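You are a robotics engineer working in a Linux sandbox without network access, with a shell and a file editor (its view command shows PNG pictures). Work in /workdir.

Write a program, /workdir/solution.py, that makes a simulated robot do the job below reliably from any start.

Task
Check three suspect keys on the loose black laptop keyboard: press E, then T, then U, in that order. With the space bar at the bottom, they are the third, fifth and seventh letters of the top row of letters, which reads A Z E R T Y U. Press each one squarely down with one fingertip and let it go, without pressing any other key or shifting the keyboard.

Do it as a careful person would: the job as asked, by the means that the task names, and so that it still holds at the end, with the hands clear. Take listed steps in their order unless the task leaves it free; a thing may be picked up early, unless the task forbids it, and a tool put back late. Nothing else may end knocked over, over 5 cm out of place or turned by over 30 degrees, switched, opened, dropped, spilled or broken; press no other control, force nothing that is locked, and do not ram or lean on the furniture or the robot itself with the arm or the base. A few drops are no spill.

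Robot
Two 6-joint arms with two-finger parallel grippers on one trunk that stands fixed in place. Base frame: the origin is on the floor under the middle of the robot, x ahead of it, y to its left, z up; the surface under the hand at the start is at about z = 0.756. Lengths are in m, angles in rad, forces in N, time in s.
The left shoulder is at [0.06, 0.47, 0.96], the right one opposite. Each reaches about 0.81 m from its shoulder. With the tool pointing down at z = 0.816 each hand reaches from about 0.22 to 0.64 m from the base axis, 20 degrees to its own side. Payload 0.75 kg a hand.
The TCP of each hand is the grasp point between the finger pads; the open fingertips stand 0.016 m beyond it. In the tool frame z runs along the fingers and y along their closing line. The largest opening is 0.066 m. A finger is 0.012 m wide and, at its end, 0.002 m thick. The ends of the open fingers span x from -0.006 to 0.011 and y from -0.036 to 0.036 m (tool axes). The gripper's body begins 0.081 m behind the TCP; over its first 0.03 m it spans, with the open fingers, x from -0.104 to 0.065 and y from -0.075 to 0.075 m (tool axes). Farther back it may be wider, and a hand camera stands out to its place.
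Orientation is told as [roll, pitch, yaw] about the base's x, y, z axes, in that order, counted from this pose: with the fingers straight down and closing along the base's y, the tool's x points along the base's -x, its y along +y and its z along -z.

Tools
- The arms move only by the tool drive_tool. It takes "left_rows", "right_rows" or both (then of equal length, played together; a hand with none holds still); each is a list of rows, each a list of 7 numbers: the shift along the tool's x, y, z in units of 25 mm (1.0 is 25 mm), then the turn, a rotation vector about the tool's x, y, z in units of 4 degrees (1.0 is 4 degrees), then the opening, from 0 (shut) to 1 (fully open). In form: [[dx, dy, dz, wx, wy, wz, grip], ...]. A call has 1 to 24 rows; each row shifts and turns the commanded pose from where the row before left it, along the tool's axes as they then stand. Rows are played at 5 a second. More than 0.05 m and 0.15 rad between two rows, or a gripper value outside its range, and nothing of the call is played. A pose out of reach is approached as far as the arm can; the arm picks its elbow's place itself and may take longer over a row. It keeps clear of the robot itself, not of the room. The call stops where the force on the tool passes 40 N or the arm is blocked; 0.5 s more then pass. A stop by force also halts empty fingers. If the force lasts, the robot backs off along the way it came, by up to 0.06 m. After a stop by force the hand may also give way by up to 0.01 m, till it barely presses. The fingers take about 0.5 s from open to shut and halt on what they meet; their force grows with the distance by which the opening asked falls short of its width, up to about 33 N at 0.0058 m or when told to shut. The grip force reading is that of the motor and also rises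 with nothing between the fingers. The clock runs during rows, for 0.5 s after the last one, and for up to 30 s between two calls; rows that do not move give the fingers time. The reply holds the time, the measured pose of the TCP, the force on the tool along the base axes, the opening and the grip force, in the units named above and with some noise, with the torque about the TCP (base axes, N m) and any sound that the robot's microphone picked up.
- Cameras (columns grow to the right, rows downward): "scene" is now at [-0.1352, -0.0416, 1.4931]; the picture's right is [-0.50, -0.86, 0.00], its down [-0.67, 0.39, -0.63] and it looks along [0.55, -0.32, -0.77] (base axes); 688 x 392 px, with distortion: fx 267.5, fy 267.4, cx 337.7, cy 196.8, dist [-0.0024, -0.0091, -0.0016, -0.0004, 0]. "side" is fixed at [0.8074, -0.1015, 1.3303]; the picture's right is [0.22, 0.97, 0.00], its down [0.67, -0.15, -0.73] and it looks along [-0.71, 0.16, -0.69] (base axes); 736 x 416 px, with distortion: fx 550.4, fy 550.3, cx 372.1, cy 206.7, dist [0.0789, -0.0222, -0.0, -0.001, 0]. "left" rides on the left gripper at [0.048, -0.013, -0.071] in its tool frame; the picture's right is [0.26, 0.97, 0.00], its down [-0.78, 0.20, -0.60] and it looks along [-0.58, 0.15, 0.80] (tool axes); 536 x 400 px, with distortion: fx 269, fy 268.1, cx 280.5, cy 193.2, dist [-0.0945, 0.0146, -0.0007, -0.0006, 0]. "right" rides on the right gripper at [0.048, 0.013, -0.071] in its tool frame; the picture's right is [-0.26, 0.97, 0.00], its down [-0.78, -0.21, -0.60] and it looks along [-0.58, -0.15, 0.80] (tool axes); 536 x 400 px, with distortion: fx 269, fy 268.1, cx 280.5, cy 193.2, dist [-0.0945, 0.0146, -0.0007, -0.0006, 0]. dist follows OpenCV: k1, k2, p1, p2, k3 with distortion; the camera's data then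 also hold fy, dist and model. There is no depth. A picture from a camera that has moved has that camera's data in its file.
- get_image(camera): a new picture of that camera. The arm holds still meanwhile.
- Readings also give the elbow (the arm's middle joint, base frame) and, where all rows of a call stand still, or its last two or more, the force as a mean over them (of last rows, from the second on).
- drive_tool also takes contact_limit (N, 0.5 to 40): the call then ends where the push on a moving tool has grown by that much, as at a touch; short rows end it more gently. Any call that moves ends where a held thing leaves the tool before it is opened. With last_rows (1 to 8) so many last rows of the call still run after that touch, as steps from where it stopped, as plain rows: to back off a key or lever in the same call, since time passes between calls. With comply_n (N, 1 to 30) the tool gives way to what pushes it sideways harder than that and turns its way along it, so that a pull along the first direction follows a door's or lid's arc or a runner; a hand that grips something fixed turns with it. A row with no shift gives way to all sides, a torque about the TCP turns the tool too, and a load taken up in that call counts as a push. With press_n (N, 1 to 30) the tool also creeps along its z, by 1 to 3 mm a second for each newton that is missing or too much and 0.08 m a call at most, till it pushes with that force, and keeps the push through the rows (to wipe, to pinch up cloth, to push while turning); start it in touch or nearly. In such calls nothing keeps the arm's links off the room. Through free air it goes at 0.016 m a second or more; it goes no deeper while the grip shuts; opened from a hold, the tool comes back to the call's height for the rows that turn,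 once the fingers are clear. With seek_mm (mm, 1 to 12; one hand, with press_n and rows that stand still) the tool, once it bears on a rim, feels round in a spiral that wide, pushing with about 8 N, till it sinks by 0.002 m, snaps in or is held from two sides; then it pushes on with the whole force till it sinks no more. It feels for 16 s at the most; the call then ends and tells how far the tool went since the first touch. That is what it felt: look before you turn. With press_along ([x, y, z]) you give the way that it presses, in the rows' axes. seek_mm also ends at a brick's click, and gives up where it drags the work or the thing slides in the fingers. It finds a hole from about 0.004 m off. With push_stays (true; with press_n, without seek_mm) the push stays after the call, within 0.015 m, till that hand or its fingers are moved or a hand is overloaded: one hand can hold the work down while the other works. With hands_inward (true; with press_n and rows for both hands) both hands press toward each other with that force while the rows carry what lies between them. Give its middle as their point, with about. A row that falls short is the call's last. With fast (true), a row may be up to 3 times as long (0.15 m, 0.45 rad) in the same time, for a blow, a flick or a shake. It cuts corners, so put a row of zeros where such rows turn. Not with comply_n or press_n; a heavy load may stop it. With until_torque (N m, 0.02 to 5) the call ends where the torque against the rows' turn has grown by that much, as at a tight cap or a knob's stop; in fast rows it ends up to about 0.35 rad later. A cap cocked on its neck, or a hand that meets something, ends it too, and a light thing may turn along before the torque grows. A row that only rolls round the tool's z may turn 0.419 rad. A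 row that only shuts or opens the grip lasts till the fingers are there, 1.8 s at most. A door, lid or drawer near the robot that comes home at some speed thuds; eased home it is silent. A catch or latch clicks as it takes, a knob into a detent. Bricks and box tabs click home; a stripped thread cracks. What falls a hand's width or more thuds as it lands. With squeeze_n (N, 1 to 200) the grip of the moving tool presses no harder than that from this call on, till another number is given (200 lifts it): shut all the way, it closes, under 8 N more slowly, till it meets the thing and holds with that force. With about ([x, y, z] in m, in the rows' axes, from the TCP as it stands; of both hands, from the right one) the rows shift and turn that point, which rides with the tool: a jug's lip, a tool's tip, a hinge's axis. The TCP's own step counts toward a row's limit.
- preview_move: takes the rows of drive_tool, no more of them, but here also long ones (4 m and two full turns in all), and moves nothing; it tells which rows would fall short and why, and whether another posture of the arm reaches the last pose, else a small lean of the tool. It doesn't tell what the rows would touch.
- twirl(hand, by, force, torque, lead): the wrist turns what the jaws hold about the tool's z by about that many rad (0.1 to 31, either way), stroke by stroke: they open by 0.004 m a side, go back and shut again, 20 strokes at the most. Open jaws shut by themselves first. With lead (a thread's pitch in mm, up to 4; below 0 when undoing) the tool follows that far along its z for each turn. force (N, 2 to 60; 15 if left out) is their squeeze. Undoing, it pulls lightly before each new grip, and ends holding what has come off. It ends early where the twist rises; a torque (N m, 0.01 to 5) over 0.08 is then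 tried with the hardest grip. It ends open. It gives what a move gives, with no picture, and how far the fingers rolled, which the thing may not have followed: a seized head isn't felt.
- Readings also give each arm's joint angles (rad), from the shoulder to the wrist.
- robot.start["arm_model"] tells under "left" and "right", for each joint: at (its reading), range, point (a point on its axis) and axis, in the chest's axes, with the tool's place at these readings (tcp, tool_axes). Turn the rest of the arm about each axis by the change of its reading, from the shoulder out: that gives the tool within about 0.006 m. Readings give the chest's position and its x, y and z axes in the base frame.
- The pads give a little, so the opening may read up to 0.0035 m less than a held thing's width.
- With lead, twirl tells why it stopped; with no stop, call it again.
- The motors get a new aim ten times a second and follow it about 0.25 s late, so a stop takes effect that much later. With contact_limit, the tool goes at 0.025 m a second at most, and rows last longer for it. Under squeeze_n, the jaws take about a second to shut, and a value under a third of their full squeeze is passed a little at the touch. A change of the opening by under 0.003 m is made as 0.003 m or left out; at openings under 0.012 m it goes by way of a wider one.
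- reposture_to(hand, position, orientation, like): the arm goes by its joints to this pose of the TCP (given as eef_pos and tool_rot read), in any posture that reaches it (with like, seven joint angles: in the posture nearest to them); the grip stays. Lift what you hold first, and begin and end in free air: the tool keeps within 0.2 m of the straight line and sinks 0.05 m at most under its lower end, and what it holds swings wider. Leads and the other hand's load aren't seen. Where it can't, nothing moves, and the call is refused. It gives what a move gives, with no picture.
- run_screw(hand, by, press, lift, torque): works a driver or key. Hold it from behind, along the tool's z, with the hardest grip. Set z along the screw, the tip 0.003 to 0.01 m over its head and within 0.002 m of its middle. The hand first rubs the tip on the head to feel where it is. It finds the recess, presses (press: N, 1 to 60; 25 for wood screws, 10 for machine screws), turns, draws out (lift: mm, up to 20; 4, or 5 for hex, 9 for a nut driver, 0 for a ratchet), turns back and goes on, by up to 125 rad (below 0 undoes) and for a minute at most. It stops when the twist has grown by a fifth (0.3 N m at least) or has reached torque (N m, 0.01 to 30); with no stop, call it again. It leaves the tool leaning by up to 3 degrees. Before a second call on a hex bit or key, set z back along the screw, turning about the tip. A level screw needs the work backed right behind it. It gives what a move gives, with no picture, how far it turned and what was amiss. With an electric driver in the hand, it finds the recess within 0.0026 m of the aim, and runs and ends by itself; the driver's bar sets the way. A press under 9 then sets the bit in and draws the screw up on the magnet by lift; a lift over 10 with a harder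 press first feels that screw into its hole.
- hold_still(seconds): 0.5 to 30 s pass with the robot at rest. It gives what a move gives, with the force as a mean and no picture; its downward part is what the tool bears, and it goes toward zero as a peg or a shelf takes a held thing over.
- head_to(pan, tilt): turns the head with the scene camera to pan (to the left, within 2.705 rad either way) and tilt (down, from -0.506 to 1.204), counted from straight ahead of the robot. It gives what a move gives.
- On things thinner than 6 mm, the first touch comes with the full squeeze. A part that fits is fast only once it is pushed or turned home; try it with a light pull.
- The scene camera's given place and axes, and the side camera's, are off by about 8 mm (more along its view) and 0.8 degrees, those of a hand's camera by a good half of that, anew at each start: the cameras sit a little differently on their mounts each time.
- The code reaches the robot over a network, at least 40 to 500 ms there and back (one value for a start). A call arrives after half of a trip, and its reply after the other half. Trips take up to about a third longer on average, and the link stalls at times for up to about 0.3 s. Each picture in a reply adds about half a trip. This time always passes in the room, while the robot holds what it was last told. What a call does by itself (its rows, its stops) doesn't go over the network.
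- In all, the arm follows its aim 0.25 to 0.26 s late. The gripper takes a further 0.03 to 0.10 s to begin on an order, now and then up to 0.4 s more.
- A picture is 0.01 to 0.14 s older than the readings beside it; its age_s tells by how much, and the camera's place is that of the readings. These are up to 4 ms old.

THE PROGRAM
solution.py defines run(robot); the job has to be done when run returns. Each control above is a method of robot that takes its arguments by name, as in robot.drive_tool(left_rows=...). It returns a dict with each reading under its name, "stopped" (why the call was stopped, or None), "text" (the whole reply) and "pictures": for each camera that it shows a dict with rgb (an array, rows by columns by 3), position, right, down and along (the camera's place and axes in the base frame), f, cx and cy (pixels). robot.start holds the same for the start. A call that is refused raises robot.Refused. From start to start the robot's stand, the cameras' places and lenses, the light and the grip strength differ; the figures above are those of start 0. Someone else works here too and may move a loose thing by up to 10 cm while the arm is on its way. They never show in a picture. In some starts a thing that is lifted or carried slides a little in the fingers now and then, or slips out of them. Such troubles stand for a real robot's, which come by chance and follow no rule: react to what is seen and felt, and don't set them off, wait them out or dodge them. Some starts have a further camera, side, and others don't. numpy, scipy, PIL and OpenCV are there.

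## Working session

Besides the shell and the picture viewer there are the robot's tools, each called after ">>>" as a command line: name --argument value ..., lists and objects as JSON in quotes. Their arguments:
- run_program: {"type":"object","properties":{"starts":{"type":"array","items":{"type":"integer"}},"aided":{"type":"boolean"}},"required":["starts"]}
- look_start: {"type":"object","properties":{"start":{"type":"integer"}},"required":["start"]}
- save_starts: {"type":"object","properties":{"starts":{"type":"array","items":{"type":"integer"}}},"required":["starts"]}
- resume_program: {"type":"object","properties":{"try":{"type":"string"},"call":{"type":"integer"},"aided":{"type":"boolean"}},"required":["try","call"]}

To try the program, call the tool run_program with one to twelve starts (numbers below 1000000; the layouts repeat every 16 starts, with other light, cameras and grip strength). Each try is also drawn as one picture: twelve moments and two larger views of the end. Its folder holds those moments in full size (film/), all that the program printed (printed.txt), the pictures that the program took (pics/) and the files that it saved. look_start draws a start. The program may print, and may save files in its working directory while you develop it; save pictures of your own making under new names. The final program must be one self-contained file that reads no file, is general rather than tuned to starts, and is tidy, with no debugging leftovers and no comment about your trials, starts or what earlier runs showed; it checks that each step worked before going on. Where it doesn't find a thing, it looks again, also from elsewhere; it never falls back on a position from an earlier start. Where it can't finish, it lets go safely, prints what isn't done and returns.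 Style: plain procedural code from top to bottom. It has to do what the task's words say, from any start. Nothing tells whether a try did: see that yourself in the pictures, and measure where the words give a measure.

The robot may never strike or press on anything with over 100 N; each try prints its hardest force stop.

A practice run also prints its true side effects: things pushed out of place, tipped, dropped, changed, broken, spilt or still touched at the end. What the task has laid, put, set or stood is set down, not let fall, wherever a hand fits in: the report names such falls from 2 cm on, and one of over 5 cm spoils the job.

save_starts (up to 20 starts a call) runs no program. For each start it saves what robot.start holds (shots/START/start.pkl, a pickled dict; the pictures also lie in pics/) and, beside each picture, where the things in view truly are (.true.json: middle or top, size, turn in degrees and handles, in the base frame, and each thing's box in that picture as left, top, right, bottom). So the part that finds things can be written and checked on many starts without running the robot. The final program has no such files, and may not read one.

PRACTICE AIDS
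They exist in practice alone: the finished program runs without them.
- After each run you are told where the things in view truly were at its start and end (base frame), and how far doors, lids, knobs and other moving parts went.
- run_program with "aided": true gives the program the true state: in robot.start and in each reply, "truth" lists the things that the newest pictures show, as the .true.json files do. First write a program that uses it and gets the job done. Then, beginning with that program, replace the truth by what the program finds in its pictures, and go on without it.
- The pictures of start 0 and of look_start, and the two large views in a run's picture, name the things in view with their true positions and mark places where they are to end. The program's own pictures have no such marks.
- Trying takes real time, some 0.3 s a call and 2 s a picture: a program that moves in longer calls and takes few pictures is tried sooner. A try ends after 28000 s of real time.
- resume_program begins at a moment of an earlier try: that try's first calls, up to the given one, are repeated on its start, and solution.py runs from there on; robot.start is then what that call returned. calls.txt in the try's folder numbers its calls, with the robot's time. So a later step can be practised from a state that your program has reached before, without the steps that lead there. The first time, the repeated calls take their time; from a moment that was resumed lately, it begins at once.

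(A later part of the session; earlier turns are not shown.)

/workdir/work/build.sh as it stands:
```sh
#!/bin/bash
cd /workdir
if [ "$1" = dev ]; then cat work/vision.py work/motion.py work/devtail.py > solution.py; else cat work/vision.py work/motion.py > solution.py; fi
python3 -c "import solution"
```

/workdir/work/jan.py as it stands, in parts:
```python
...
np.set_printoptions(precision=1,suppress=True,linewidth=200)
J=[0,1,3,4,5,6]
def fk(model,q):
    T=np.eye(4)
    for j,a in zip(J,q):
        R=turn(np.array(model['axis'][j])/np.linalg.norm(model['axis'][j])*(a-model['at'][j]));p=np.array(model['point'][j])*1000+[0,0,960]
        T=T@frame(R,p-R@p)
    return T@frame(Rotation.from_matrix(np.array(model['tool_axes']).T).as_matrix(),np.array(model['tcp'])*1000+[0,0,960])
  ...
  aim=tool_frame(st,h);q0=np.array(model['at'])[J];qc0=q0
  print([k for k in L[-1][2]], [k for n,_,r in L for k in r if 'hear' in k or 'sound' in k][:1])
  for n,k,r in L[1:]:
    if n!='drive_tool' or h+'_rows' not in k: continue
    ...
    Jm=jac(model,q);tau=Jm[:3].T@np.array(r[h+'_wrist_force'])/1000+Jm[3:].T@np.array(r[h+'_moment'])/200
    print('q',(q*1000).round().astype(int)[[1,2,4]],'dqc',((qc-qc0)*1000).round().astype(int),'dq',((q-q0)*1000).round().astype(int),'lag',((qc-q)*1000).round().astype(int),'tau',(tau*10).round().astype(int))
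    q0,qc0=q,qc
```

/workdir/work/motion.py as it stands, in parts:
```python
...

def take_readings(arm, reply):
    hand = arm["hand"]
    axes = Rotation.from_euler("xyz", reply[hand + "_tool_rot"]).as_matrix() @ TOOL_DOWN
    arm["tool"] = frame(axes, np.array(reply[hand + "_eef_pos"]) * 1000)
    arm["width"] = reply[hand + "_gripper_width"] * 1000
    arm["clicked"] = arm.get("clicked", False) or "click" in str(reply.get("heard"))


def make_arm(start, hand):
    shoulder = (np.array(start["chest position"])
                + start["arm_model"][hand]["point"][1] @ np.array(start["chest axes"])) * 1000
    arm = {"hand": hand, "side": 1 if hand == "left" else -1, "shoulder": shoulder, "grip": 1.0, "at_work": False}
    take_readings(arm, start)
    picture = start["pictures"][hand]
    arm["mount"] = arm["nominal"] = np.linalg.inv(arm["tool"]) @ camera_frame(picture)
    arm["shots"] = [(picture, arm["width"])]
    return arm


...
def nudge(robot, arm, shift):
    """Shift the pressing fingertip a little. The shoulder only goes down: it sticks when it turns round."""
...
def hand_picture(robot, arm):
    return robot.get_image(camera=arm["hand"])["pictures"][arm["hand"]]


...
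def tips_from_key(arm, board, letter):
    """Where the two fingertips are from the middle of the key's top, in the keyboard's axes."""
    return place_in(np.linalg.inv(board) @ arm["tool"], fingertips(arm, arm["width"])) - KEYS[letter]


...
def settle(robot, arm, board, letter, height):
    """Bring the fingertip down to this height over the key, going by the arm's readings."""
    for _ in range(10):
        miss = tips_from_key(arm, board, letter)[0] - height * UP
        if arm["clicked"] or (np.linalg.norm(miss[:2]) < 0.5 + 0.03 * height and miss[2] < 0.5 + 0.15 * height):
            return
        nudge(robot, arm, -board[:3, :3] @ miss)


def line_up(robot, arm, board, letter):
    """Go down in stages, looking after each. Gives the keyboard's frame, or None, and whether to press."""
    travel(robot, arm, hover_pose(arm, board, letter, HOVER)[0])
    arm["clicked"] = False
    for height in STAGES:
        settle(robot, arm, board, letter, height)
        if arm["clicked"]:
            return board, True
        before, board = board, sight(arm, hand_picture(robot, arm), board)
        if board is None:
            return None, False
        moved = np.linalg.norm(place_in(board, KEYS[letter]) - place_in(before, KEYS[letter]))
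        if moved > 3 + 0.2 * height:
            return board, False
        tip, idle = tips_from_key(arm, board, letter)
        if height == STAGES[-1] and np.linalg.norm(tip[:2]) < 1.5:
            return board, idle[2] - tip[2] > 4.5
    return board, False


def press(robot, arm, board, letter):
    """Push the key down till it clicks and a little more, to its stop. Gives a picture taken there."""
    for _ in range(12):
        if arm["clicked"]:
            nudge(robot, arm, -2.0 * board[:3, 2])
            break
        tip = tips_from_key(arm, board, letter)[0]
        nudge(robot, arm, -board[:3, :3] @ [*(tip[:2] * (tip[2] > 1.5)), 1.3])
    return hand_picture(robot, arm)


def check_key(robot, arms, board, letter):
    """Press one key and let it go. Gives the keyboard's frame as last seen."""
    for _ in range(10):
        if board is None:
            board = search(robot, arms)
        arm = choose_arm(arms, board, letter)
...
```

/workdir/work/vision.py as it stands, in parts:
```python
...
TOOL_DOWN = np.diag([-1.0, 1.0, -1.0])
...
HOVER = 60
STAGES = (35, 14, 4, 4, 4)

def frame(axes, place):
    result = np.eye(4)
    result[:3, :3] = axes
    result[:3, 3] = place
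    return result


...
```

View /workdir/runs/006_start0/film.png

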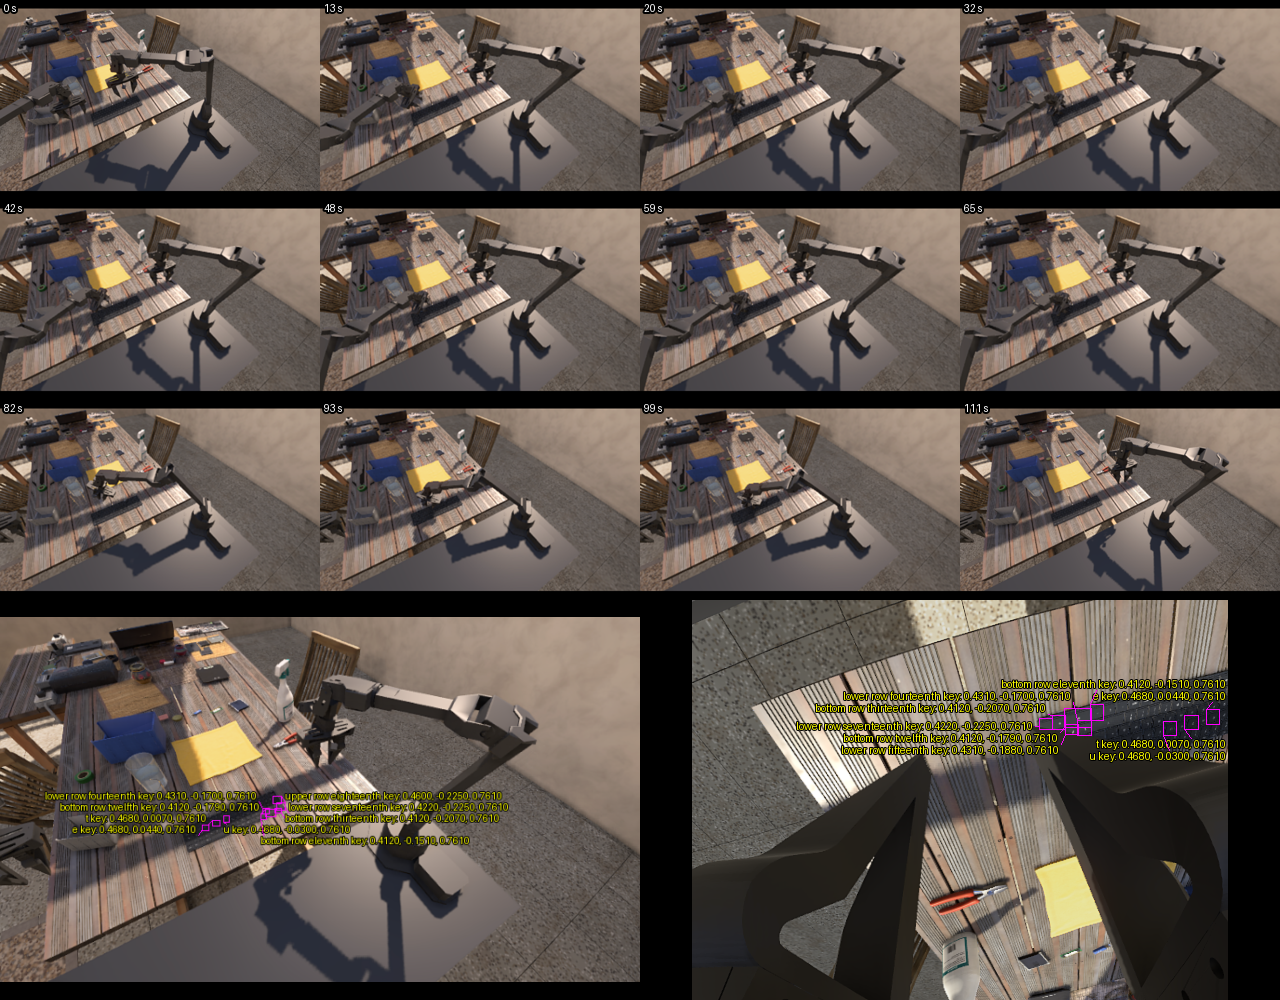

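```bash
cd /workdir && python3 - <<'E'
s=open('work/jan.py').read()
s=s.replace("J=[0,1,3,4,5,6]","""J=[0,1,3,4,5,6]
def tool_frame(reply, hand):
    return frame(Rotation.from_euler("xyz", reply[hand + "_tool_rot"]).as_matrix() @ TOOL_DOWN, np.array(reply[hand + "_eef_pos"]) * 1000)""")
s=s.replace("'tau',(tau*10).round().astype(int))","'n',len(k[h+'_rows']),'F',np.array(r[h+'_wrist_force']).round(),'fk-read',(fk(model,q)-tool_frame(r,h))[:3,3],r.get('heard',''))")
s=s.replace("  print([k for k in L[-1][2]], [k for n,_,r in L for k in r if 'hear' in k or 'sound' in k][:1])\n","")
open('work/jan.py','w').write(s)
E
python3 work/jan.py runs/006_start0 left
```

```text
q [ 705  899 1225] dqc [ 107  286 -497  -28 -114  883] dq [ 106  275 -495  -31 -104  881] lag [  0  11  -2   3 -10   3] n 11 F [-15.  18.  -3.] fk-read [-0.1  0.1 -0.1] 
q [ 761  920 1147] dqc [-30  54  31  25 -76 -41] dq [-26  56  21  21 -78 -35] lag [-4  9  8  7 -8 -4] n 4 F [-0. -1.  5.] fk-read [-0.6 -0.2 -0.5] 
q [ 799  969 1094] dqc [-46  46  37  29 -44 -51] dq [-47  38  49  33 -53 -54] lag [-3 18 -4  2  1  0] n 4 F [ 2. -3.  6.] fk-read [ 0.4 -0.3  0.9] 
q [ 860  967 1073] dqc [-18  56  -7   2 -25 -16] dq [-16  61  -2   0 -21  -9] lag [-5 13 -9  4 -3 -7] n 4 F [-15.  15.   1.] fk-read [ 0.1  0.3 -0. ] 
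q [ 899  965 1035] dqc [ -1  39  -2   1 -36  -1] dq [  0  39  -2   0 -38   0] lag [-6 13 -8  4 -1 -9] n 5 F [-13.  12.   4.] fk-read [-0.   0.2 -0.1] 
q [ 939  958 1014] dqc [  0  37  -1   0 -23  -1] dq [ -4  40  -7   4 -21  -3] lag [-2 10 -2  1 -4 -6] n 5 F [-13.  12.   4.] fk-read [ 0.1  0.3 -0.5] 
q [ 939  958 1012] dqc [2 1 0 0 2 0] dq [ 0  0  0  0 -2  0] lag [ 1 11 -2  1  0 -6] n 1 F [-6.  5.  4.] fk-read [ 0.2  0.3 -0.3] 
q [ 942  956 1018] dqc [2 1 0 0 4 0] dq [ 2  3 -2  0  6 -2] lag [ 1  9  0  1 -2 -4] n 1 F [-13.  14.   2.] fk-read [0.5 0.2 0.3] 
q [ 953  956 1011] dqc [  0  16   0   0 -15  -1] dq [ 0 11  0  0 -7  0] lag [  1  14  -1   1 -10  -5] n 2 F [-8.  9.  4.] fk-read [0.1 0.5 0.3] 
q [ 963  955 1009] dqc [ 0  5  0  0 -6  0] dq [ 0 10 -1  0 -2  0] lag [  1   8   0   1 -14  -5] n 1 F [-17.  18.   4.] fk-read [ 0.   0.5 -0.3] 
q [963 953 993] dqc [ 0  0  0  0 -7  0] dq [  0   0  -2   0 -16  -5] lag [ 2  8  2  1 -5  0] n 1 F [0. 1. 3.] fk-read [0.4 0.3 0.3] 
q [963 953 998] dqc [ 0  0  0  0 10  0] dq [ 2  0  0 -2  5  2] lag [ 0  8  2  3 -1 -2] n 2 F [-11.  11.   2.] fk-read [ 0.2 -0.3  0.6] 
q [963 953 998] dqc [0 0 0 0 3 0] dq [0 0 0 0 0 0] lag [ 0  8  2  3  3 -2] n 1 F [-0.  1.  3.] fk-read [ 0.2 -0.3  0.6] 
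q [ 963  953 1004] dqc [0 0 0 0 3 0] dq [ 0  0  0 -2  6  1] lag [ 0  8  2  5  0 -2] n 1 F [-7.  7.  2.] fk-read [0.2 0.  0.5] 
q [ 963  953 1004] dqc [ 0  2  0  0 -2  0] dq [0 0 0 0 0 0] lag [ 0 11  2  5 -3 -3] n 1 F [-4.  5.  4.] fk-read [0.2 0.  0.5] 
q [ 965  953 1004] dqc [ 0  2  0  0 -2  0] dq [0 2 0 0 0 0] lag [ 0 11  2  5 -5 -3] n 1 F [-3.  4.  4.] fk-read [0.1 0.1 0.2] 
q [ 967  953 1004] dqc [ 0  2  0  0 -2  0] dq [0 2 0 0 0 0] lag [ 0 11  2  5 -7 -3] n 1 F [-2.  3.  5.] fk-read [ 0.1  0.5 -0.3] 
q [ 970  953 1002] dqc [ 0  2  0  0 -2  0] dq [ 0  3  0  0 -2  0] lag [ 0 10  2  5 -7 -3] n 1 F [-3.  4.  4.] fk-read [0.2 0.3 0. ] click
q [970 953 998] dqc [ 0  4  0  0 -3  0] dq [ 0  0  0  2 -4  0] lag [ 0 14  2  3 -6 -3] n 1 F [-3.  2.  7.] fk-read [ 0.5 -0.   0.5] 
q [902 953 995] dqc [   0 -121    3    0   -1    0] dq [  0 -68   0   2  -3   0] lag [  0 -39   5   2  -5  -3] n 5 F [ 8. -9. -7.] fk-read [ 0.1 -0.  -0.4] 
q [ 895  908 1004] dqc [ 45  -9 -49 -15   7   6] dq [ 42  -7 -45 -16   9   7] lag [  2 -41   1   2  -7  -4] n 4 F [ 2. -3. -7.] fk-read [ 0.1  0.3 -0.5] 
q [895 906 972] dqc [  3  40  -2   0 -35   0] dq [  7   0  -2  -2 -32   0] lag [ -1  -1   1   4 -11  -5] n 5 F [-6.  7.  1.] fk-read [-0.3 -0.2 -0.1] 
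q [925 906 967] dqc [-2 41 -2  0 -1  0] dq [ 0 30  0  0 -5  0] lag [-4 10 -1  4 -6 -5] n 5 F [-7.  8.  4.] fk-read [-0.5 -0.  -0.6] 
q [941 904 965] dqc [-2 11  0  0  2  0] dq [-2 16 -2  0 -2  0] lag [-4  5  1  4 -2 -4] n 2 F [-18.  20.   1.] fk-read [ 0.5  0.3 -0.2] 
q [967 904 939] dqc [ -2  32   0   0 -29   0] dq [ -3  26   0   2 -26  -3] lag [-3 11  0  2 -5 -2] n 5 F [-2.  2.  4.] fk-read [-0.2  0.2 -0.3] 
q [974 904 934] dqc [ 2  6  0  0 -2  0] dq [ 0  7  0 -2 -5  0] lag [-1 10  0  4 -3 -2] n 1 F [-10.  12.   2.] fk-read [-0.1  0.1 -0.4] 
q [976 904 934] dqc [2 0 0 0 1 0] dq [0 2 0 0 0 2] lag [ 1  8  0  4 -2 -4] n 1 F [-7.  9.  3.] fk-read [ 0.  -0.1 -0. ] 
q [976 902 937] dqc [ 2  0  0  0 -2  0] dq [ 3  0 -2 -1  3  3] lag [ 1  8  2  5 -7 -7] n 1 F [-16.  20.   2.] fk-read [ 0.2 -0.1  0.7] 
q [991 899 932] dqc [ -1  14   0   0 -15   0] dq [ 2 15 -3  0 -5  2] lag [ -2   7   5   5 -17  -9] n 2 F [-12.  15.   4.] fk-read [-0.5 -0.4  0.5] 
q [997 894 925] dqc [-1  1  0  0 -7  0] dq [ 0  6 -5  0 -7  0] lag [ -3   2  10   6 -16  -9] n 1 F [-7.  8.  4.] fk-read [-0.5 -0.2 -0.7] 
q [997 895 918] dqc [-2  0  0  0  4  0] dq [ 0  0  1  0 -7  0] lag [-5  2  9  6 -6 -9] n 1 F [ 5. -6.  3.] fk-read [-0.3 -0.5 -0.2] 
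q [997 895 922] dqc [-2  0  0  0  7  0] dq [-5  0  0  5  4 -5] lag [-1  2  9  0 -2 -4] n 1 F [-7.  7.  3.] fk-read [-0.2 -0.1 -0.2] 
q [997 895 930] dqc [1 0 0 0 5 0] dq [0 0 0 0 8 0] lag [ 0  2  9  0 -6 -4] n 1 F [-8. 10.  2.] fk-read [-0.6 -0.5 -0.6] 
q [997 895 932] dqc [ 2  0  0  0 -4  0] dq [ 1  0  0 -2  2  3] lag [  1   2   9   2 -12  -7] n 1 F [-10.  10.   2.] fk-read [-0.2  0.  -0.6] 
q [997 895 925] dqc [ 1  0  0  0 -5  0] dq [ 0  0  0  2 -7 -5] lag [ 2  2  9  0 -9 -2] n 1 F [-1.  1.  4.] fk-read [-0.1  0.  -0.5] 
q [997 897 920] dqc [0 2 0 0 0 0] dq [ 0  0  2  0 -5  0] lag [ 2  4  7  0 -4 -2] n 1 F [ 6. -5.  5.] fk-read [-0.3  0.3 -0.6] 
q [997 897 922] dqc [0 2 0 0 4 0] dq [ 2  0  0 -2  2  3] lag [ 0  6  7  2 -2 -5] n 1 F [0. 1. 3.] fk-read [-0.5 -0.1 -0.5] 
q [997 904 920] dqc [-1  2  0  0  1  0] dq [ 0  0  7  0 -2  0] lag [ 0  8  0  2  1 -5] n 1 F [ 5. -4.  4.] fk-read [-0.5 -0.2 -0.7] 
q [997 904 920] dqc [ 0  2  0  0 -2  0] dq [0 0 0 0 0 0] lag [ 0 10  0  2 -1 -5] n 1 F [-4.  6.  5.] fk-read [-0.4 -0.2 -0.6] 
q [997 904 918] dqc [ 0  2  0  0 -2  0] dq [ 0  0  0  0 -2  0] lag [ 0 12  0  2 -1 -5] n 1 F [-2.  4.  5.] fk-read [-0.3 -0.5 -0.1] 
q [998 904 916] dqc [ 0  2  0  0 -2  0] dq [ 0  1  0  0 -2  0] lag [ 0 13  0  2 -2 -5] n 1 F [-4.  4.  6.] fk-read [-0.3 -0.6  0.6] 
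q [1002  904  913] dqc [ 0  2  0  0 -2  0] dq [ 0  4  0  0 -3  0] lag [ 0 12  0  2 -1 -5] n 1 F [-4.  4.  6.] fk-read [-0.5 -0.3 -0.5] click
q [1002  904  913] dqc [ 0  4  0  0 -3  0] dq [0 0 0 0 0 0] lag [ 0 15  0  2 -4 -5] n 1 F [-6.  9.  7.] fk-read [-0.5 -0.2 -0.4] 
q [934 904 913] dqc [   0 -121    3    0   -1    0] dq [  0 -68   0   0   0   2] lag [  0 -38   3   3  -6  -8] n 5 F [ 15. -16.  -5.] fk-read [-0.3 -0.2 -0.4] 
q [738 915 904] dqc [   0 -195    4    2   -2   -1] dq [   2 -196   11   -5   -9    2] lag [ -3 -36  -4  10   1 -10] n 8 F [ 7. -9. -6.] fk-read [-0.2 -0.1 -0.5] 
q [-284 1944 1449] dqc [ -334  -991  1034    -1   546 -1054] dq [ -339 -1022  1029    16   545 -1065] lag [ 2 -6  1 -7  2  1] n 19 F [12. -7.  2.] fk-read [ 0.1 -0.  -0.4] 
```

```bash
cd /workdir
python3 - <<'E'
s=open('work/vision.py').read()
s=s.replace("STAGES = (35, 14, 4, 4, 4)","STAGES = (35, 17, 8, 8, 8)")
open('work/vision.py','w').write(s)
s=open('work/motion.py').read()
s=s.replace('''def take_readings(arm, reply):''','''def listen(arm, reply):
    arm["clicked"] = arm["clicked"] or "click" in str(reply.get("heard"))


def take_readings(arm, reply):''')
s=s.replace('''    arm["clicked"] = arm.get("clicked", False) or "click" in str(reply.get("heard"))
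''','''    listen(arm, reply)
''')
s=s.replace('''    arm = {"hand": hand, "side": 1 if hand == "left" else -1, "shoulder": shoulder, "grip": 1.0, "at_work": False}
''','''    arm = {"hand": hand, "side": 1 if hand == "left" else -1, "shoulder": shoulder, "grip": 1.0,
           "at_work": False, "clicked": False}
''')
s=s.replace('''    return robot.get_image(camera=arm["hand"])["pictures"][arm["hand"]]
''','''    reply = robot.get_image(camera=arm["hand"])
    listen(arm, reply)
    return reply["pictures"][arm["hand"]]
''')
s=s.replace('''np.linalg.norm(miss[:2]) < 0.5 + 0.03 * height and miss[2] < 0.5 + 0.15 * height''','''np.linalg.norm(miss[:2]) < 0.6 + 0.07 * height and miss[2] < 1 + 0.15 * height''')
s=s.replace("np.linalg.norm(tip[:2]) < 1.5:","np.linalg.norm(tip[:2]) < 2:")
s=s.replace('''    for _ in range(12):
        if arm["clicked"]:
            nudge(robot, arm, -2.0 * board[:3, 2])
            break
        tip = tips_from_key(arm, board, letter)[0]
        nudge(robot, arm, -board[:3, :3] @ [*(tip[:2] * (tip[2] > 1.5)), 1.3])
    return hand_picture(robot, arm)
''','''    tip = tips_from_key(arm, board, letter)[0]
    for _ in range(int((tip[2] + 10) / PRESS_STEP)):
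        if arm["clicked"]:
            nudge(robot, arm, -2.0 * board[:3, 2])
            break
        steer = 0.5 if tip[2] > 1.5 else 0
        nudge(robot, arm, -board[:3, :3] @ [*(steer * tip[:2]), PRESS_STEP])
        tip = tips_from_key(arm, board, letter)[0]
    return hand_picture(robot, arm)
''')
open('work/motion.py','w').write(s)
s=open('work/vision.py').read()
s=s.replace("STAGES = (35, 17, 8, 8, 8)\n","STAGES = (35, 17, 8, 8, 8)\nPRESS_STEP = 1.5\n")
open('work/vision.py','w').write(s)
E
work/build.sh dev
```

```text
(no output)
```

>>> run_program --starts '[5,9,14,3]'

```text
start 5: the program ran to its end; ended at 84 s after 64 calls; force stops 0; side effects: none; picture: runs/007_start5/film.png
truly, at the start (base frame, m): e key middle [0.509, 0.668, 0.767], slid to -0.0 (shut 0.0, open 0.002); t key middle [0.538, 0.644, 0.767], slid to -0.0 (shut 0.0, open 0.002); u key middle [0.566, 0.621, 0.767], slid to -0.0 (shut 0.0, open 0.002); space key middle [0.51, 0.594, 0.767], slid to -0.0 (shut 0.0, open 0.002); bottom row fourth key middle [0.469, 0.628, 0.767], slid to -0.0 (shut 0.0, open 0.002); bottom row third key middle [0.454, 0.64, 0.767], slid to -0.0 (shut 0.0, open 0.002); bottom row sixth key middle [0.551, 0.559, 0.767], slid to -0.0 (shut 0.0, open 0.002); bottom row second key middle [0.44, 0.652, 0.767], slid to -0.0 (shut 0.0, open 0.002); bottom row seventh key middle [0.566, 0.548, 0.767], slid to -0.0 (shut 0.0, open 0.002); bottom row first key middle [0.424, 0.665, 0.767], slid to -0.0 (shut 0.0, open 0.002); v key middle [0.51, 0.618, 0.767], slid to -0.0 (shut 0.0, open 0.002); c key middle [0.496, 0.63, 0.767], slid to -0.0 (shut 0.0, open 0.002); b key middle [0.524, 0.606, 0.767], slid to -0.0 (shut 0.0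, open 0.002); bottom row eighth key middle [0.58, 0.536, 0.767], slid to -0.0 (shut 0.0, open 0.002); x key middle [0.481, 0.642, 0.767], slid to -0.0 (shut 0.0, open 0.002); n key middle [0.539, 0.595, 0.767], slid to -0.0 (shut 0.0, open 0.002)
truly, at the end (base frame, m): e key middle [0.511, 0.669, 0.767], slid to -0.0 (shut 0.0, open 0.002); t key middle [0.539, 0.645, 0.767], slid to -0.0 (shut 0.0, open 0.002); u key middle [0.568, 0.621, 0.767], slid to -0.0 (shut 0.0, open 0.002); space key middle [0.511, 0.594, 0.767], slid to -0.0 (shut 0.0, open 0.002); bottom row sixth key middle [0.553, 0.56, 0.767], slid to -0.0 (shut 0.0, open 0.002); bottom row fourth key middle [0.47, 0.629, 0.767], slid to -0.0 (shut 0.0, open 0.002); bottom row seventh key middle [0.567, 0.548, 0.767], slid to -0.0 (shut 0.0, open 0.002); bottom row third key middle [0.456, 0.64, 0.767], slid to -0.0 (shut 0.0, open 0.002); bottom row eighth key middle [0.581, 0.536, 0.767], slid to -0.0 (shut 0.0, open 0.002); bottom row second key middle [0.442, 0.652, 0.767], slid to -0.0 (shut 0.0, open 0.002); bottom row ninth key middle [0.596, 0.524, 0.767], slid to -0.0 (shut 0.0, open 0.002); b key middle [0.526, 0.607, 0.767], slid to -0.0 (shut 0.0, open 0.002); n key middle [0.54, 0.595, 0.767], slid to -0.0 (shut 0.0, open 0.002); bottom row first key middle [0.426, 0.665, 0.767], slid to -0.0 (shut 0.0, open 0.002); v key middle [0.511, 0.619, 0.767], slid to -0.0 (shut 0.0, open 0.002); lower row ninth key middle [0.554, 0.583, 0.767], slid to -0.0 (shut 0.0, open 0.002)
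truly, parts that move: e key slides from 0 (shut) to 2 (open) mm: -0 at the start, -0 to 1.6 on the way, -0 at the end; t key slides from 0 (shut) to 2 (open) mm: -0 at the start, -0 to 1.6 on the way, -0 at the end; u key slides from 0 (shut) to 2 (open) mm: -0 at the start, -0 to 1.6 on the way, -0 at the end; space key slides from 0 (shut) to 2 (open) mm: -0 at the start, -0 to -0 on the way, -0 at the end; bottom row fourth key slides from 0 (shut) to 2 (open) mm: -0 at the start, -0 to -0 on the way, -0 at the end; bottom row third key slides from 0 (shut) to 2 (open) mm: -0 at the start, -0 to -0 on the way, -0 at the end; bottom row sixth key slides from 0 (shut) to 2 (open) mm: -0 at the start, -0 to -0 on the way, -0 at the end; bottom row second key slides from 0 (shut) to 2 (open) mm: -0 at the start, -0 to -0 on the way, -0 at the end
E pressed and let go, 0.1 mm from its middle
T pressed and let go, 1.0 mm from its middle
U pressed and let go, 0.8 mm from its middle
heard ['click', 'click', 'click'] Fmax 18 clock 83.9 calls 65

start 9: the program ran to its end; ended at 77 s after 67 calls; force stops 0; side effects: none; picture: runs/007_start9/film.png
truly, at the start (base frame, m): e key middle [0.469, 0.102, 0.759], slid to -0.0 (shut 0.0, open 0.002); t key middle [0.469, 0.065, 0.759], slid to -0.0 (shut 0.0, open 0.002); u key middle [0.47, 0.028, 0.759], slid to -0.0 (shut 0.0, open 0.002); bottom row eleventh key middle [0.415, -0.094, 0.759], slid to -0.0 (shut 0.0, open 0.002); bottom row tenth key middle [0.415, -0.075, 0.759], slid to -0.0 (shut 0.0, open 0.002); bottom row twelfth key middle [0.415, -0.121, 0.759], slid to -0.0 (shut 0.0, open 0.002); lower row fourteenth key middle [0.434, -0.112, 0.759], slid to -0.0 (shut 0.0,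 open 0.002); lower row thirteenth key middle [0.434, -0.077, 0.759], slid to -0.0 (shut 0.0, open 0.002); bottom row ninth key middle [0.414, -0.057, 0.759], slid to -0.0 (shut 0.0, open 0.002); lower row fifteenth key middle [0.435, -0.13, 0.759], slid to -0.0 (shut 0.0, open 0.002); home row fourteenth key middle [0.453, -0.112, 0.759], slid to -0.0 (shut 0.0, open 0.002); bottom row thirteenth key middle [0.416, -0.149, 0.759], slid to -0.0 (shut 0.0, open 0.002); home row thirteenth key middle [0.452, -0.07, 0.759], slid to -0.0 (shut 0.0, open 0.002); enter key middle [0.462, -0.091, 0.759], slid to -0.0 (shut 0.0, open 0.002); home row fifteenth key middle [0.453, -0.13, 0.759], slid to -0.0 (shut 0.0, open 0.002); bottom row eighth key middle [0.414, -0.038, 0.759], slid to -0.0 (shut 0.0, open 0.002)
truly, at the end (base frame, m): e key middle [0.469, 0.101, 0.759], slid to -0.0 (shut 0.0, open 0.002); t key middle [0.47, 0.064, 0.759], slid to -0.0 (shut 0.0, open 0.002); u key middle [0.471, 0.027, 0.759], slid to -0.0 (shut 0.0, open 0.002); lower row seventeenth key middle [0.426, -0.168, 0.759], slid to -0.0 (shut 0.0, open 0.002); bottom row thirteenth key middle [0.416, -0.15, 0.759], slid to -0.0 (shut 0.0, open 0.002); bottom row first key middle [0.412, 0.164, 0.759], slid to -0.0 (shut 0.0, open 0.002); lower row sixteenth key middle [0.435, -0.15, 0.759], slid to -0.0 (shut 0.0, open 0.002); lower row first key middle [0.431, 0.163, 0.759], slid to -0.0 (shut 0.0, open 0.002); upper row eighteenth key middle [0.464, -0.168, 0.759], slid to -0.0 (shut 0.0, open 0.002); bottom row second key middle [0.412, 0.143, 0.759], slid to -0.0 (shut 0.0, open 0.002); home row sixteenth key middle [0.454, -0.149, 0.759], slid to -0.0 (shut 0.0, open 0.002); bottom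 row twelfth key middle [0.416, -0.122, 0.759], slid to -0.0 (shut 0.0, open 0.002); lower row fifteenth key middle [0.435, -0.131, 0.759], slid to -0.0 (shut 0.0, open 0.002); home row first key middle [0.45, 0.159, 0.759], slid to -0.0 (shut 0.0, open 0.002); lower row second key middle [0.431, 0.143, 0.759], slid to -0.0 (shut 0.0, open 0.002); bottom row third key middle [0.412, 0.125, 0.759], slid to -0.0 (shut 0.0, open 0.002)
truly, parts that move: e key slides from 0 (shut) to 2 (open) mm: -0 at the start, -0 to 1.6 on the way, -0 at the end; t key slides from 0 (shut) to 2 (open) mm: -0 at the start, -0 to 1.6 on the way, -0 at the end; u key slides from 0 (shut) to 2 (open) mm: -0 at the start, -0 to 1.6 on the way, -0 at the end; bottom row eleventh key slides from 0 (shut) to 2 (open) mm: -0 at the start, -0 to -0 on the way, -0 at the end; bottom row tenth key slides from 0 (shut) to 2 (open) mm: -0 at the start, -0 to -0 on the way, -0 at the end; bottom row twelfth key slides from 0 (shut) to 2 (open) mm: -0 at the start, -0 to -0 on the way, -0 at the end; lower row fourteenth key slides from 0 (shut) to 2 (open) mm: -0 at the start, -0 to -0 on the way, -0 at the end; lower row thirteenth key slides from 0 (shut) to 2 (open) mm: -0 at the start, -0 to -0 on the way, -0 at the end
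E pressed and let go, 1.4 mm from its middle
T pressed and let go, 1.7 mm from its middle
U pressed and let go, 1.3 mm from its middle
heard ['click', 'click', 'click'] Fmax 30 clock 76.6 calls 68

start 14: the program ran to its end; ended at 96 s after 66 calls; force stops 0; side effects: none; picture: runs/007_start14/film.png
truly, at the start (base frame, m): e key middle [0.495, 0.022, 0.772], slid to -0.0 (shut 0.0, open 0.002); t key middle [0.495, -0.015, 0.772], slid to -0.0 (shut 0.0, open 0.002); u key middle [0.496, -0.052, 0.772], slid to -0.0 (shut 0.0, open 0.002); bottom row twelfth key middle [0.442, -0.201, 0.772], slid to -0.0 (shut 0.0, open 0.002); bottom row eleventh key middle [0.441, -0.173, 0.772], slid to -0.0 (shut 0.0, open 0.002); bottom row thirteenth key middle [0.442, -0.229, 0.772], slid to -0.0 (shut 0.0, open 0.002); bottom row tenth key middle [0.441, -0.155, 0.772], slid to -0.0 (shut 0.0, open 0.002); lower row fourteenth key middle [0.46, -0.192, 0.772], slid to -0.0 (shut 0.0, open 0.002); lower row fifteenth key middle [0.461, -0.21, 0.772], slid to -0.0 (shut 0.0, open 0.002); bottom row ninth key middle [0.441, -0.136, 0.772], slid to -0.0 (shut 0.0, open 0.002); lower row seventeenth key middle [0.452, -0.247, 0.772], slid to -0.0 (shut 0.0, open 0.002); lower row sixteenth key middle [0.461, -0.229, 0.772], slid to -0.0 (shut 0.0, open 0.002); lower row thirteenth key middle [0.46, -0.157, 0.772], slid to -0.0 (shut 0.0, open 0.002); bottom row eighth key middle [0.44, -0.118, 0.772], slid to -0.0 (shut 0.0, open 0.002); home row fourteenth key middle [0.479, -0.191, 0.772], slid to -0.0 (shut 0.0, open 0.002); home row fifteenth key middle [0.48, -0.21, 0.772], slid to -0.0 (shut 0.0, open 0.002)
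truly, at the end (base frame, m): e key middle [0.495, 0.022, 0.772], slid to -0.0 (shut 0.0, open 0.002); t key middle [0.496, -0.015, 0.772], slid to -0.0 (shut 0.0, open 0.002); u key middle [0.496, -0.052, 0.772], slid to -0.0 (shut 0.0, open 0.002); lower row seventeenth key middle [0.452, -0.248, 0.772], slid to -0.0 (shut 0.0, open 0.002); bottom row thirteenth key middle [0.442, -0.229, 0.772], slid to -0.0 (shut 0.0, open 0.002); lower row sixteenth key middle [0.461, -0.229, 0.772], slid to -0.0 (shut 0.0, open 0.002); bottom row twelfth key middle [0.442, -0.201, 0.772], slid to -0.0 (shut 0.0, open 0.002); lower row fifteenth key middle [0.461, -0.21, 0.772], slid to -0.0 (shut 0.0, open 0.002); home row sixteenth key middle [0.48, -0.229, 0.772], slid to -0.0 (shut 0.0, open 0.002); upper row eighteenth key middle [0.49, -0.247, 0.772], slid to -0.0 (shut 0.0, open 0.002); bottom row eleventh key middle [0.442, -0.174, 0.772], slid to -0.0 (shut 0.0, open 0.002); lower row fourteenth key middle [0.461, -0.192, 0.772], slid to -0.0 (shut 0.0, open 0.002); home row fifteenth key middle [0.48, -0.21, 0.772], slid to -0.0 (shut 0.0, open 0.002); bottom row tenth key middle [0.441, -0.155, 0.772], slid to -0.0 (shut 0.0, open 0.002); upper row seventeenth key middle [0.499, -0.228, 0.772], slid to -0.0 (shut 0.0, open 0.002); home row fourteenth key middle [0.48, -0.191, 0.772], slid to -0.0 (shut 0.0, open 0.002)
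truly, parts that move: e key slides from 0 (shut) to 2 (open) mm: -0 at the start, -0 to 1.6 on the way, -0 at the end; t key slides from 0 (shut) to 2 (open) mm: -0 at the start, -0 to 1.6 on the way, -0 at the end; u key slides from 0 (shut) to 2 (open) mm: -0 at the start, -0 to 1.6 on the way, -0 at the end; bottom row twelfth key slides from 0 (shut) to 2 (open) mm: -0 at the start, -0 to -0 on the way, -0 at the end; bottom row eleventh key slides from 0 (shut) to 2 (open) mm: -0 at the start, -0 to -0 on the way, -0 at the end; bottom row thirteenth key slides from 0 (shut) to 2 (open) mm: -0 at the start, -0 to -0 on the way, -0 at the end; bottom row tenth key slides from 0 (shut) to 2 (open) mm: -0 at the start, -0 to -0 on the way, -0 at the end; lower row fourteenth key slides from 0 (shut) to 2 (open) mm: -0 at the start, -0 to -0 on the way, -0 at the end
E pressed and let go, 0.2 mm from its middle
T pressed and let go, 1.2 mm from its middle
U pressed and let go, 0.2 mm from its middle
heard ['click', 'click', 'click'] Fmax 33 clock 95.9 calls 67

start 3: the program ran to its end; ended at 72 s after 61 calls; force stops 0; side effects: none; picture: runs/007_start3/film.png
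truly, at the start (base frame, m): e key middle [0.449, 0.131, 0.772], slid to -0.0 (shut 0.0, open 0.002); t key middle [0.453, 0.095, 0.772], slid to -0.0 (shut 0.0, open 0.002); u key middle [0.457, 0.058, 0.772], slid to -0.0 (shut 0.0, open 0.002); bottom row tenth key middle [0.412, -0.05, 0.772], slid to -0.0 (shut 0.0, open 0.002); bottom row eleventh key middle [0.414, -0.068, 0.772], slid to -0.0 (shut 0.0, open 0.002); bottom row ninth key middle [0.41, -0.032, 0.772], slid to -0.0 (shut 0.0, open 0.002); bottom row twelfth key middle [0.417, -0.096, 0.772], slid to -0.0 (shut 0.0, open 0.002); bottom row eighth key middle [0.408, -0.013, 0.772], slid to -0.0 (shut 0.0, open 0.002); bottom row seventh key middle [0.406, 0.005, 0.772], slid to -0.0 (shut 0.0, open 0.002); bottom row thirteenth key middle [0.42, -0.124, 0.772], slid to -0.0 (shut 0.0, open 0.002); lower row thirteenth key middle [0.431, -0.05, 0.772], slid to -0.0 (shut 0.0, open 0.002); number row first key middle [0.46, 0.198, 0.772], slid to -0.0 (shut 0.0, open 0.002); escape key middle [0.475, 0.2, 0.772], slid to -0.0 (shut 0.0, open 0.002); lower row fourteenth key middle [0.434, -0.085, 0.772], slid to -0.0 (shut 0.0, open 0.002); drinking glass middle [0.611, 0.258, 0.822], turned 96.0 degrees; lower row twelfth key middle [0.427, -0.016, 0.772], slid to -0.0 (shut 0.0, open 0.002)
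truly, at the end (base frame, m): e key middle [0.451, 0.13, 0.772], slid to -0.0 (shut 0.0, open 0.002); t key middle [0.455, 0.093, 0.772], slid to -0.0 (shut 0.0, open 0.002); u key middle [0.458, 0.056, 0.772], slid to -0.0 (shut 0.0, open 0.002); bottom row first key middle [0.387, 0.187, 0.772], slid to -0.0 (shut 0.0, open 0.002); lower row first key middle [0.406, 0.188, 0.772], slid to -0.0 (shut 0.0, open 0.002); bottom row second key middle [0.39, 0.166, 0.772], slid to -0.0 (shut 0.0, open 0.002); home row first key middle [0.426, 0.186, 0.772], slid to -0.0 (shut 0.0, open 0.002); lower row second key middle [0.409, 0.167, 0.772], slid to -0.0 (shut 0.0, open 0.002); upper row first key middle [0.444, 0.19, 0.772], slid to -0.0 (shut 0.0, open 0.002); bottom row third key middle [0.392, 0.148, 0.772], slid to -0.0 (shut 0.0, open 0.002); number row first key middle [0.462, 0.196, 0.772], slid to -0.0 (shut 0.0, open 0.002); w key middle [0.411, 0.149, 0.772], slid to -0.0 (shut 0.0, open 0.002); q key middle [0.428, 0.16, 0.772], slid to -0.0 (shut 0.0, open 0.002); a key middle [0.447, 0.167, 0.772], slid to -0.0 (shut 0.0, open 0.002); lower row seventeenth key middle [0.432, -0.143, 0.772], slid to -0.0 (shut 0.0, open 0.002); escape key middle [0.477, 0.198, 0.772], slid to -0.0 (shut 0.0, open 0.002)
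truly, parts that move: e key slides from 0 (shut) to 2 (open) mm: -0 at the start, -0 to 1.6 on the way, -0 at the end; t key slides from 0 (shut) to 2 (open) mm: -0 at the start, -0 to 1.6 on the way, -0 at the end; u key slides from 0 (shut) to 2 (open) mm: -0 at the start, -0 to 1.6 on the way, -0 at the end; bottom row tenth key slides from 0 (shut) to 2 (open) mm: -0 at the start, -0 to -0 on the way, -0 at the end; bottom row eleventh key slides from 0 (shut) to 2 (open) mm: -0 at the start, -0 to -0 on the way, -0 at the end; bottom row ninth key slides from 0 (shut) to 2 (open) mm: -0 at the start, -0 to -0 on the way, -0 at the end; bottom row twelfth key slides from 0 (shut) to 2 (open) mm: -0 at the start, -0 to -0 on the way, -0 at the end; bottom row eighth key slides from 0 (shut) to 2 (open) mm: -0 at the start, -0 to -0 on the way, -0 at the end
E pressed and let go, 1.8 mm from its middle
T pressed and let go, 0.6 mm from its middle
U pressed and let go, 1.4 mm from its middle
heard ['click', 'click', 'click'] Fmax 29 clock 72.1 calls 62
```

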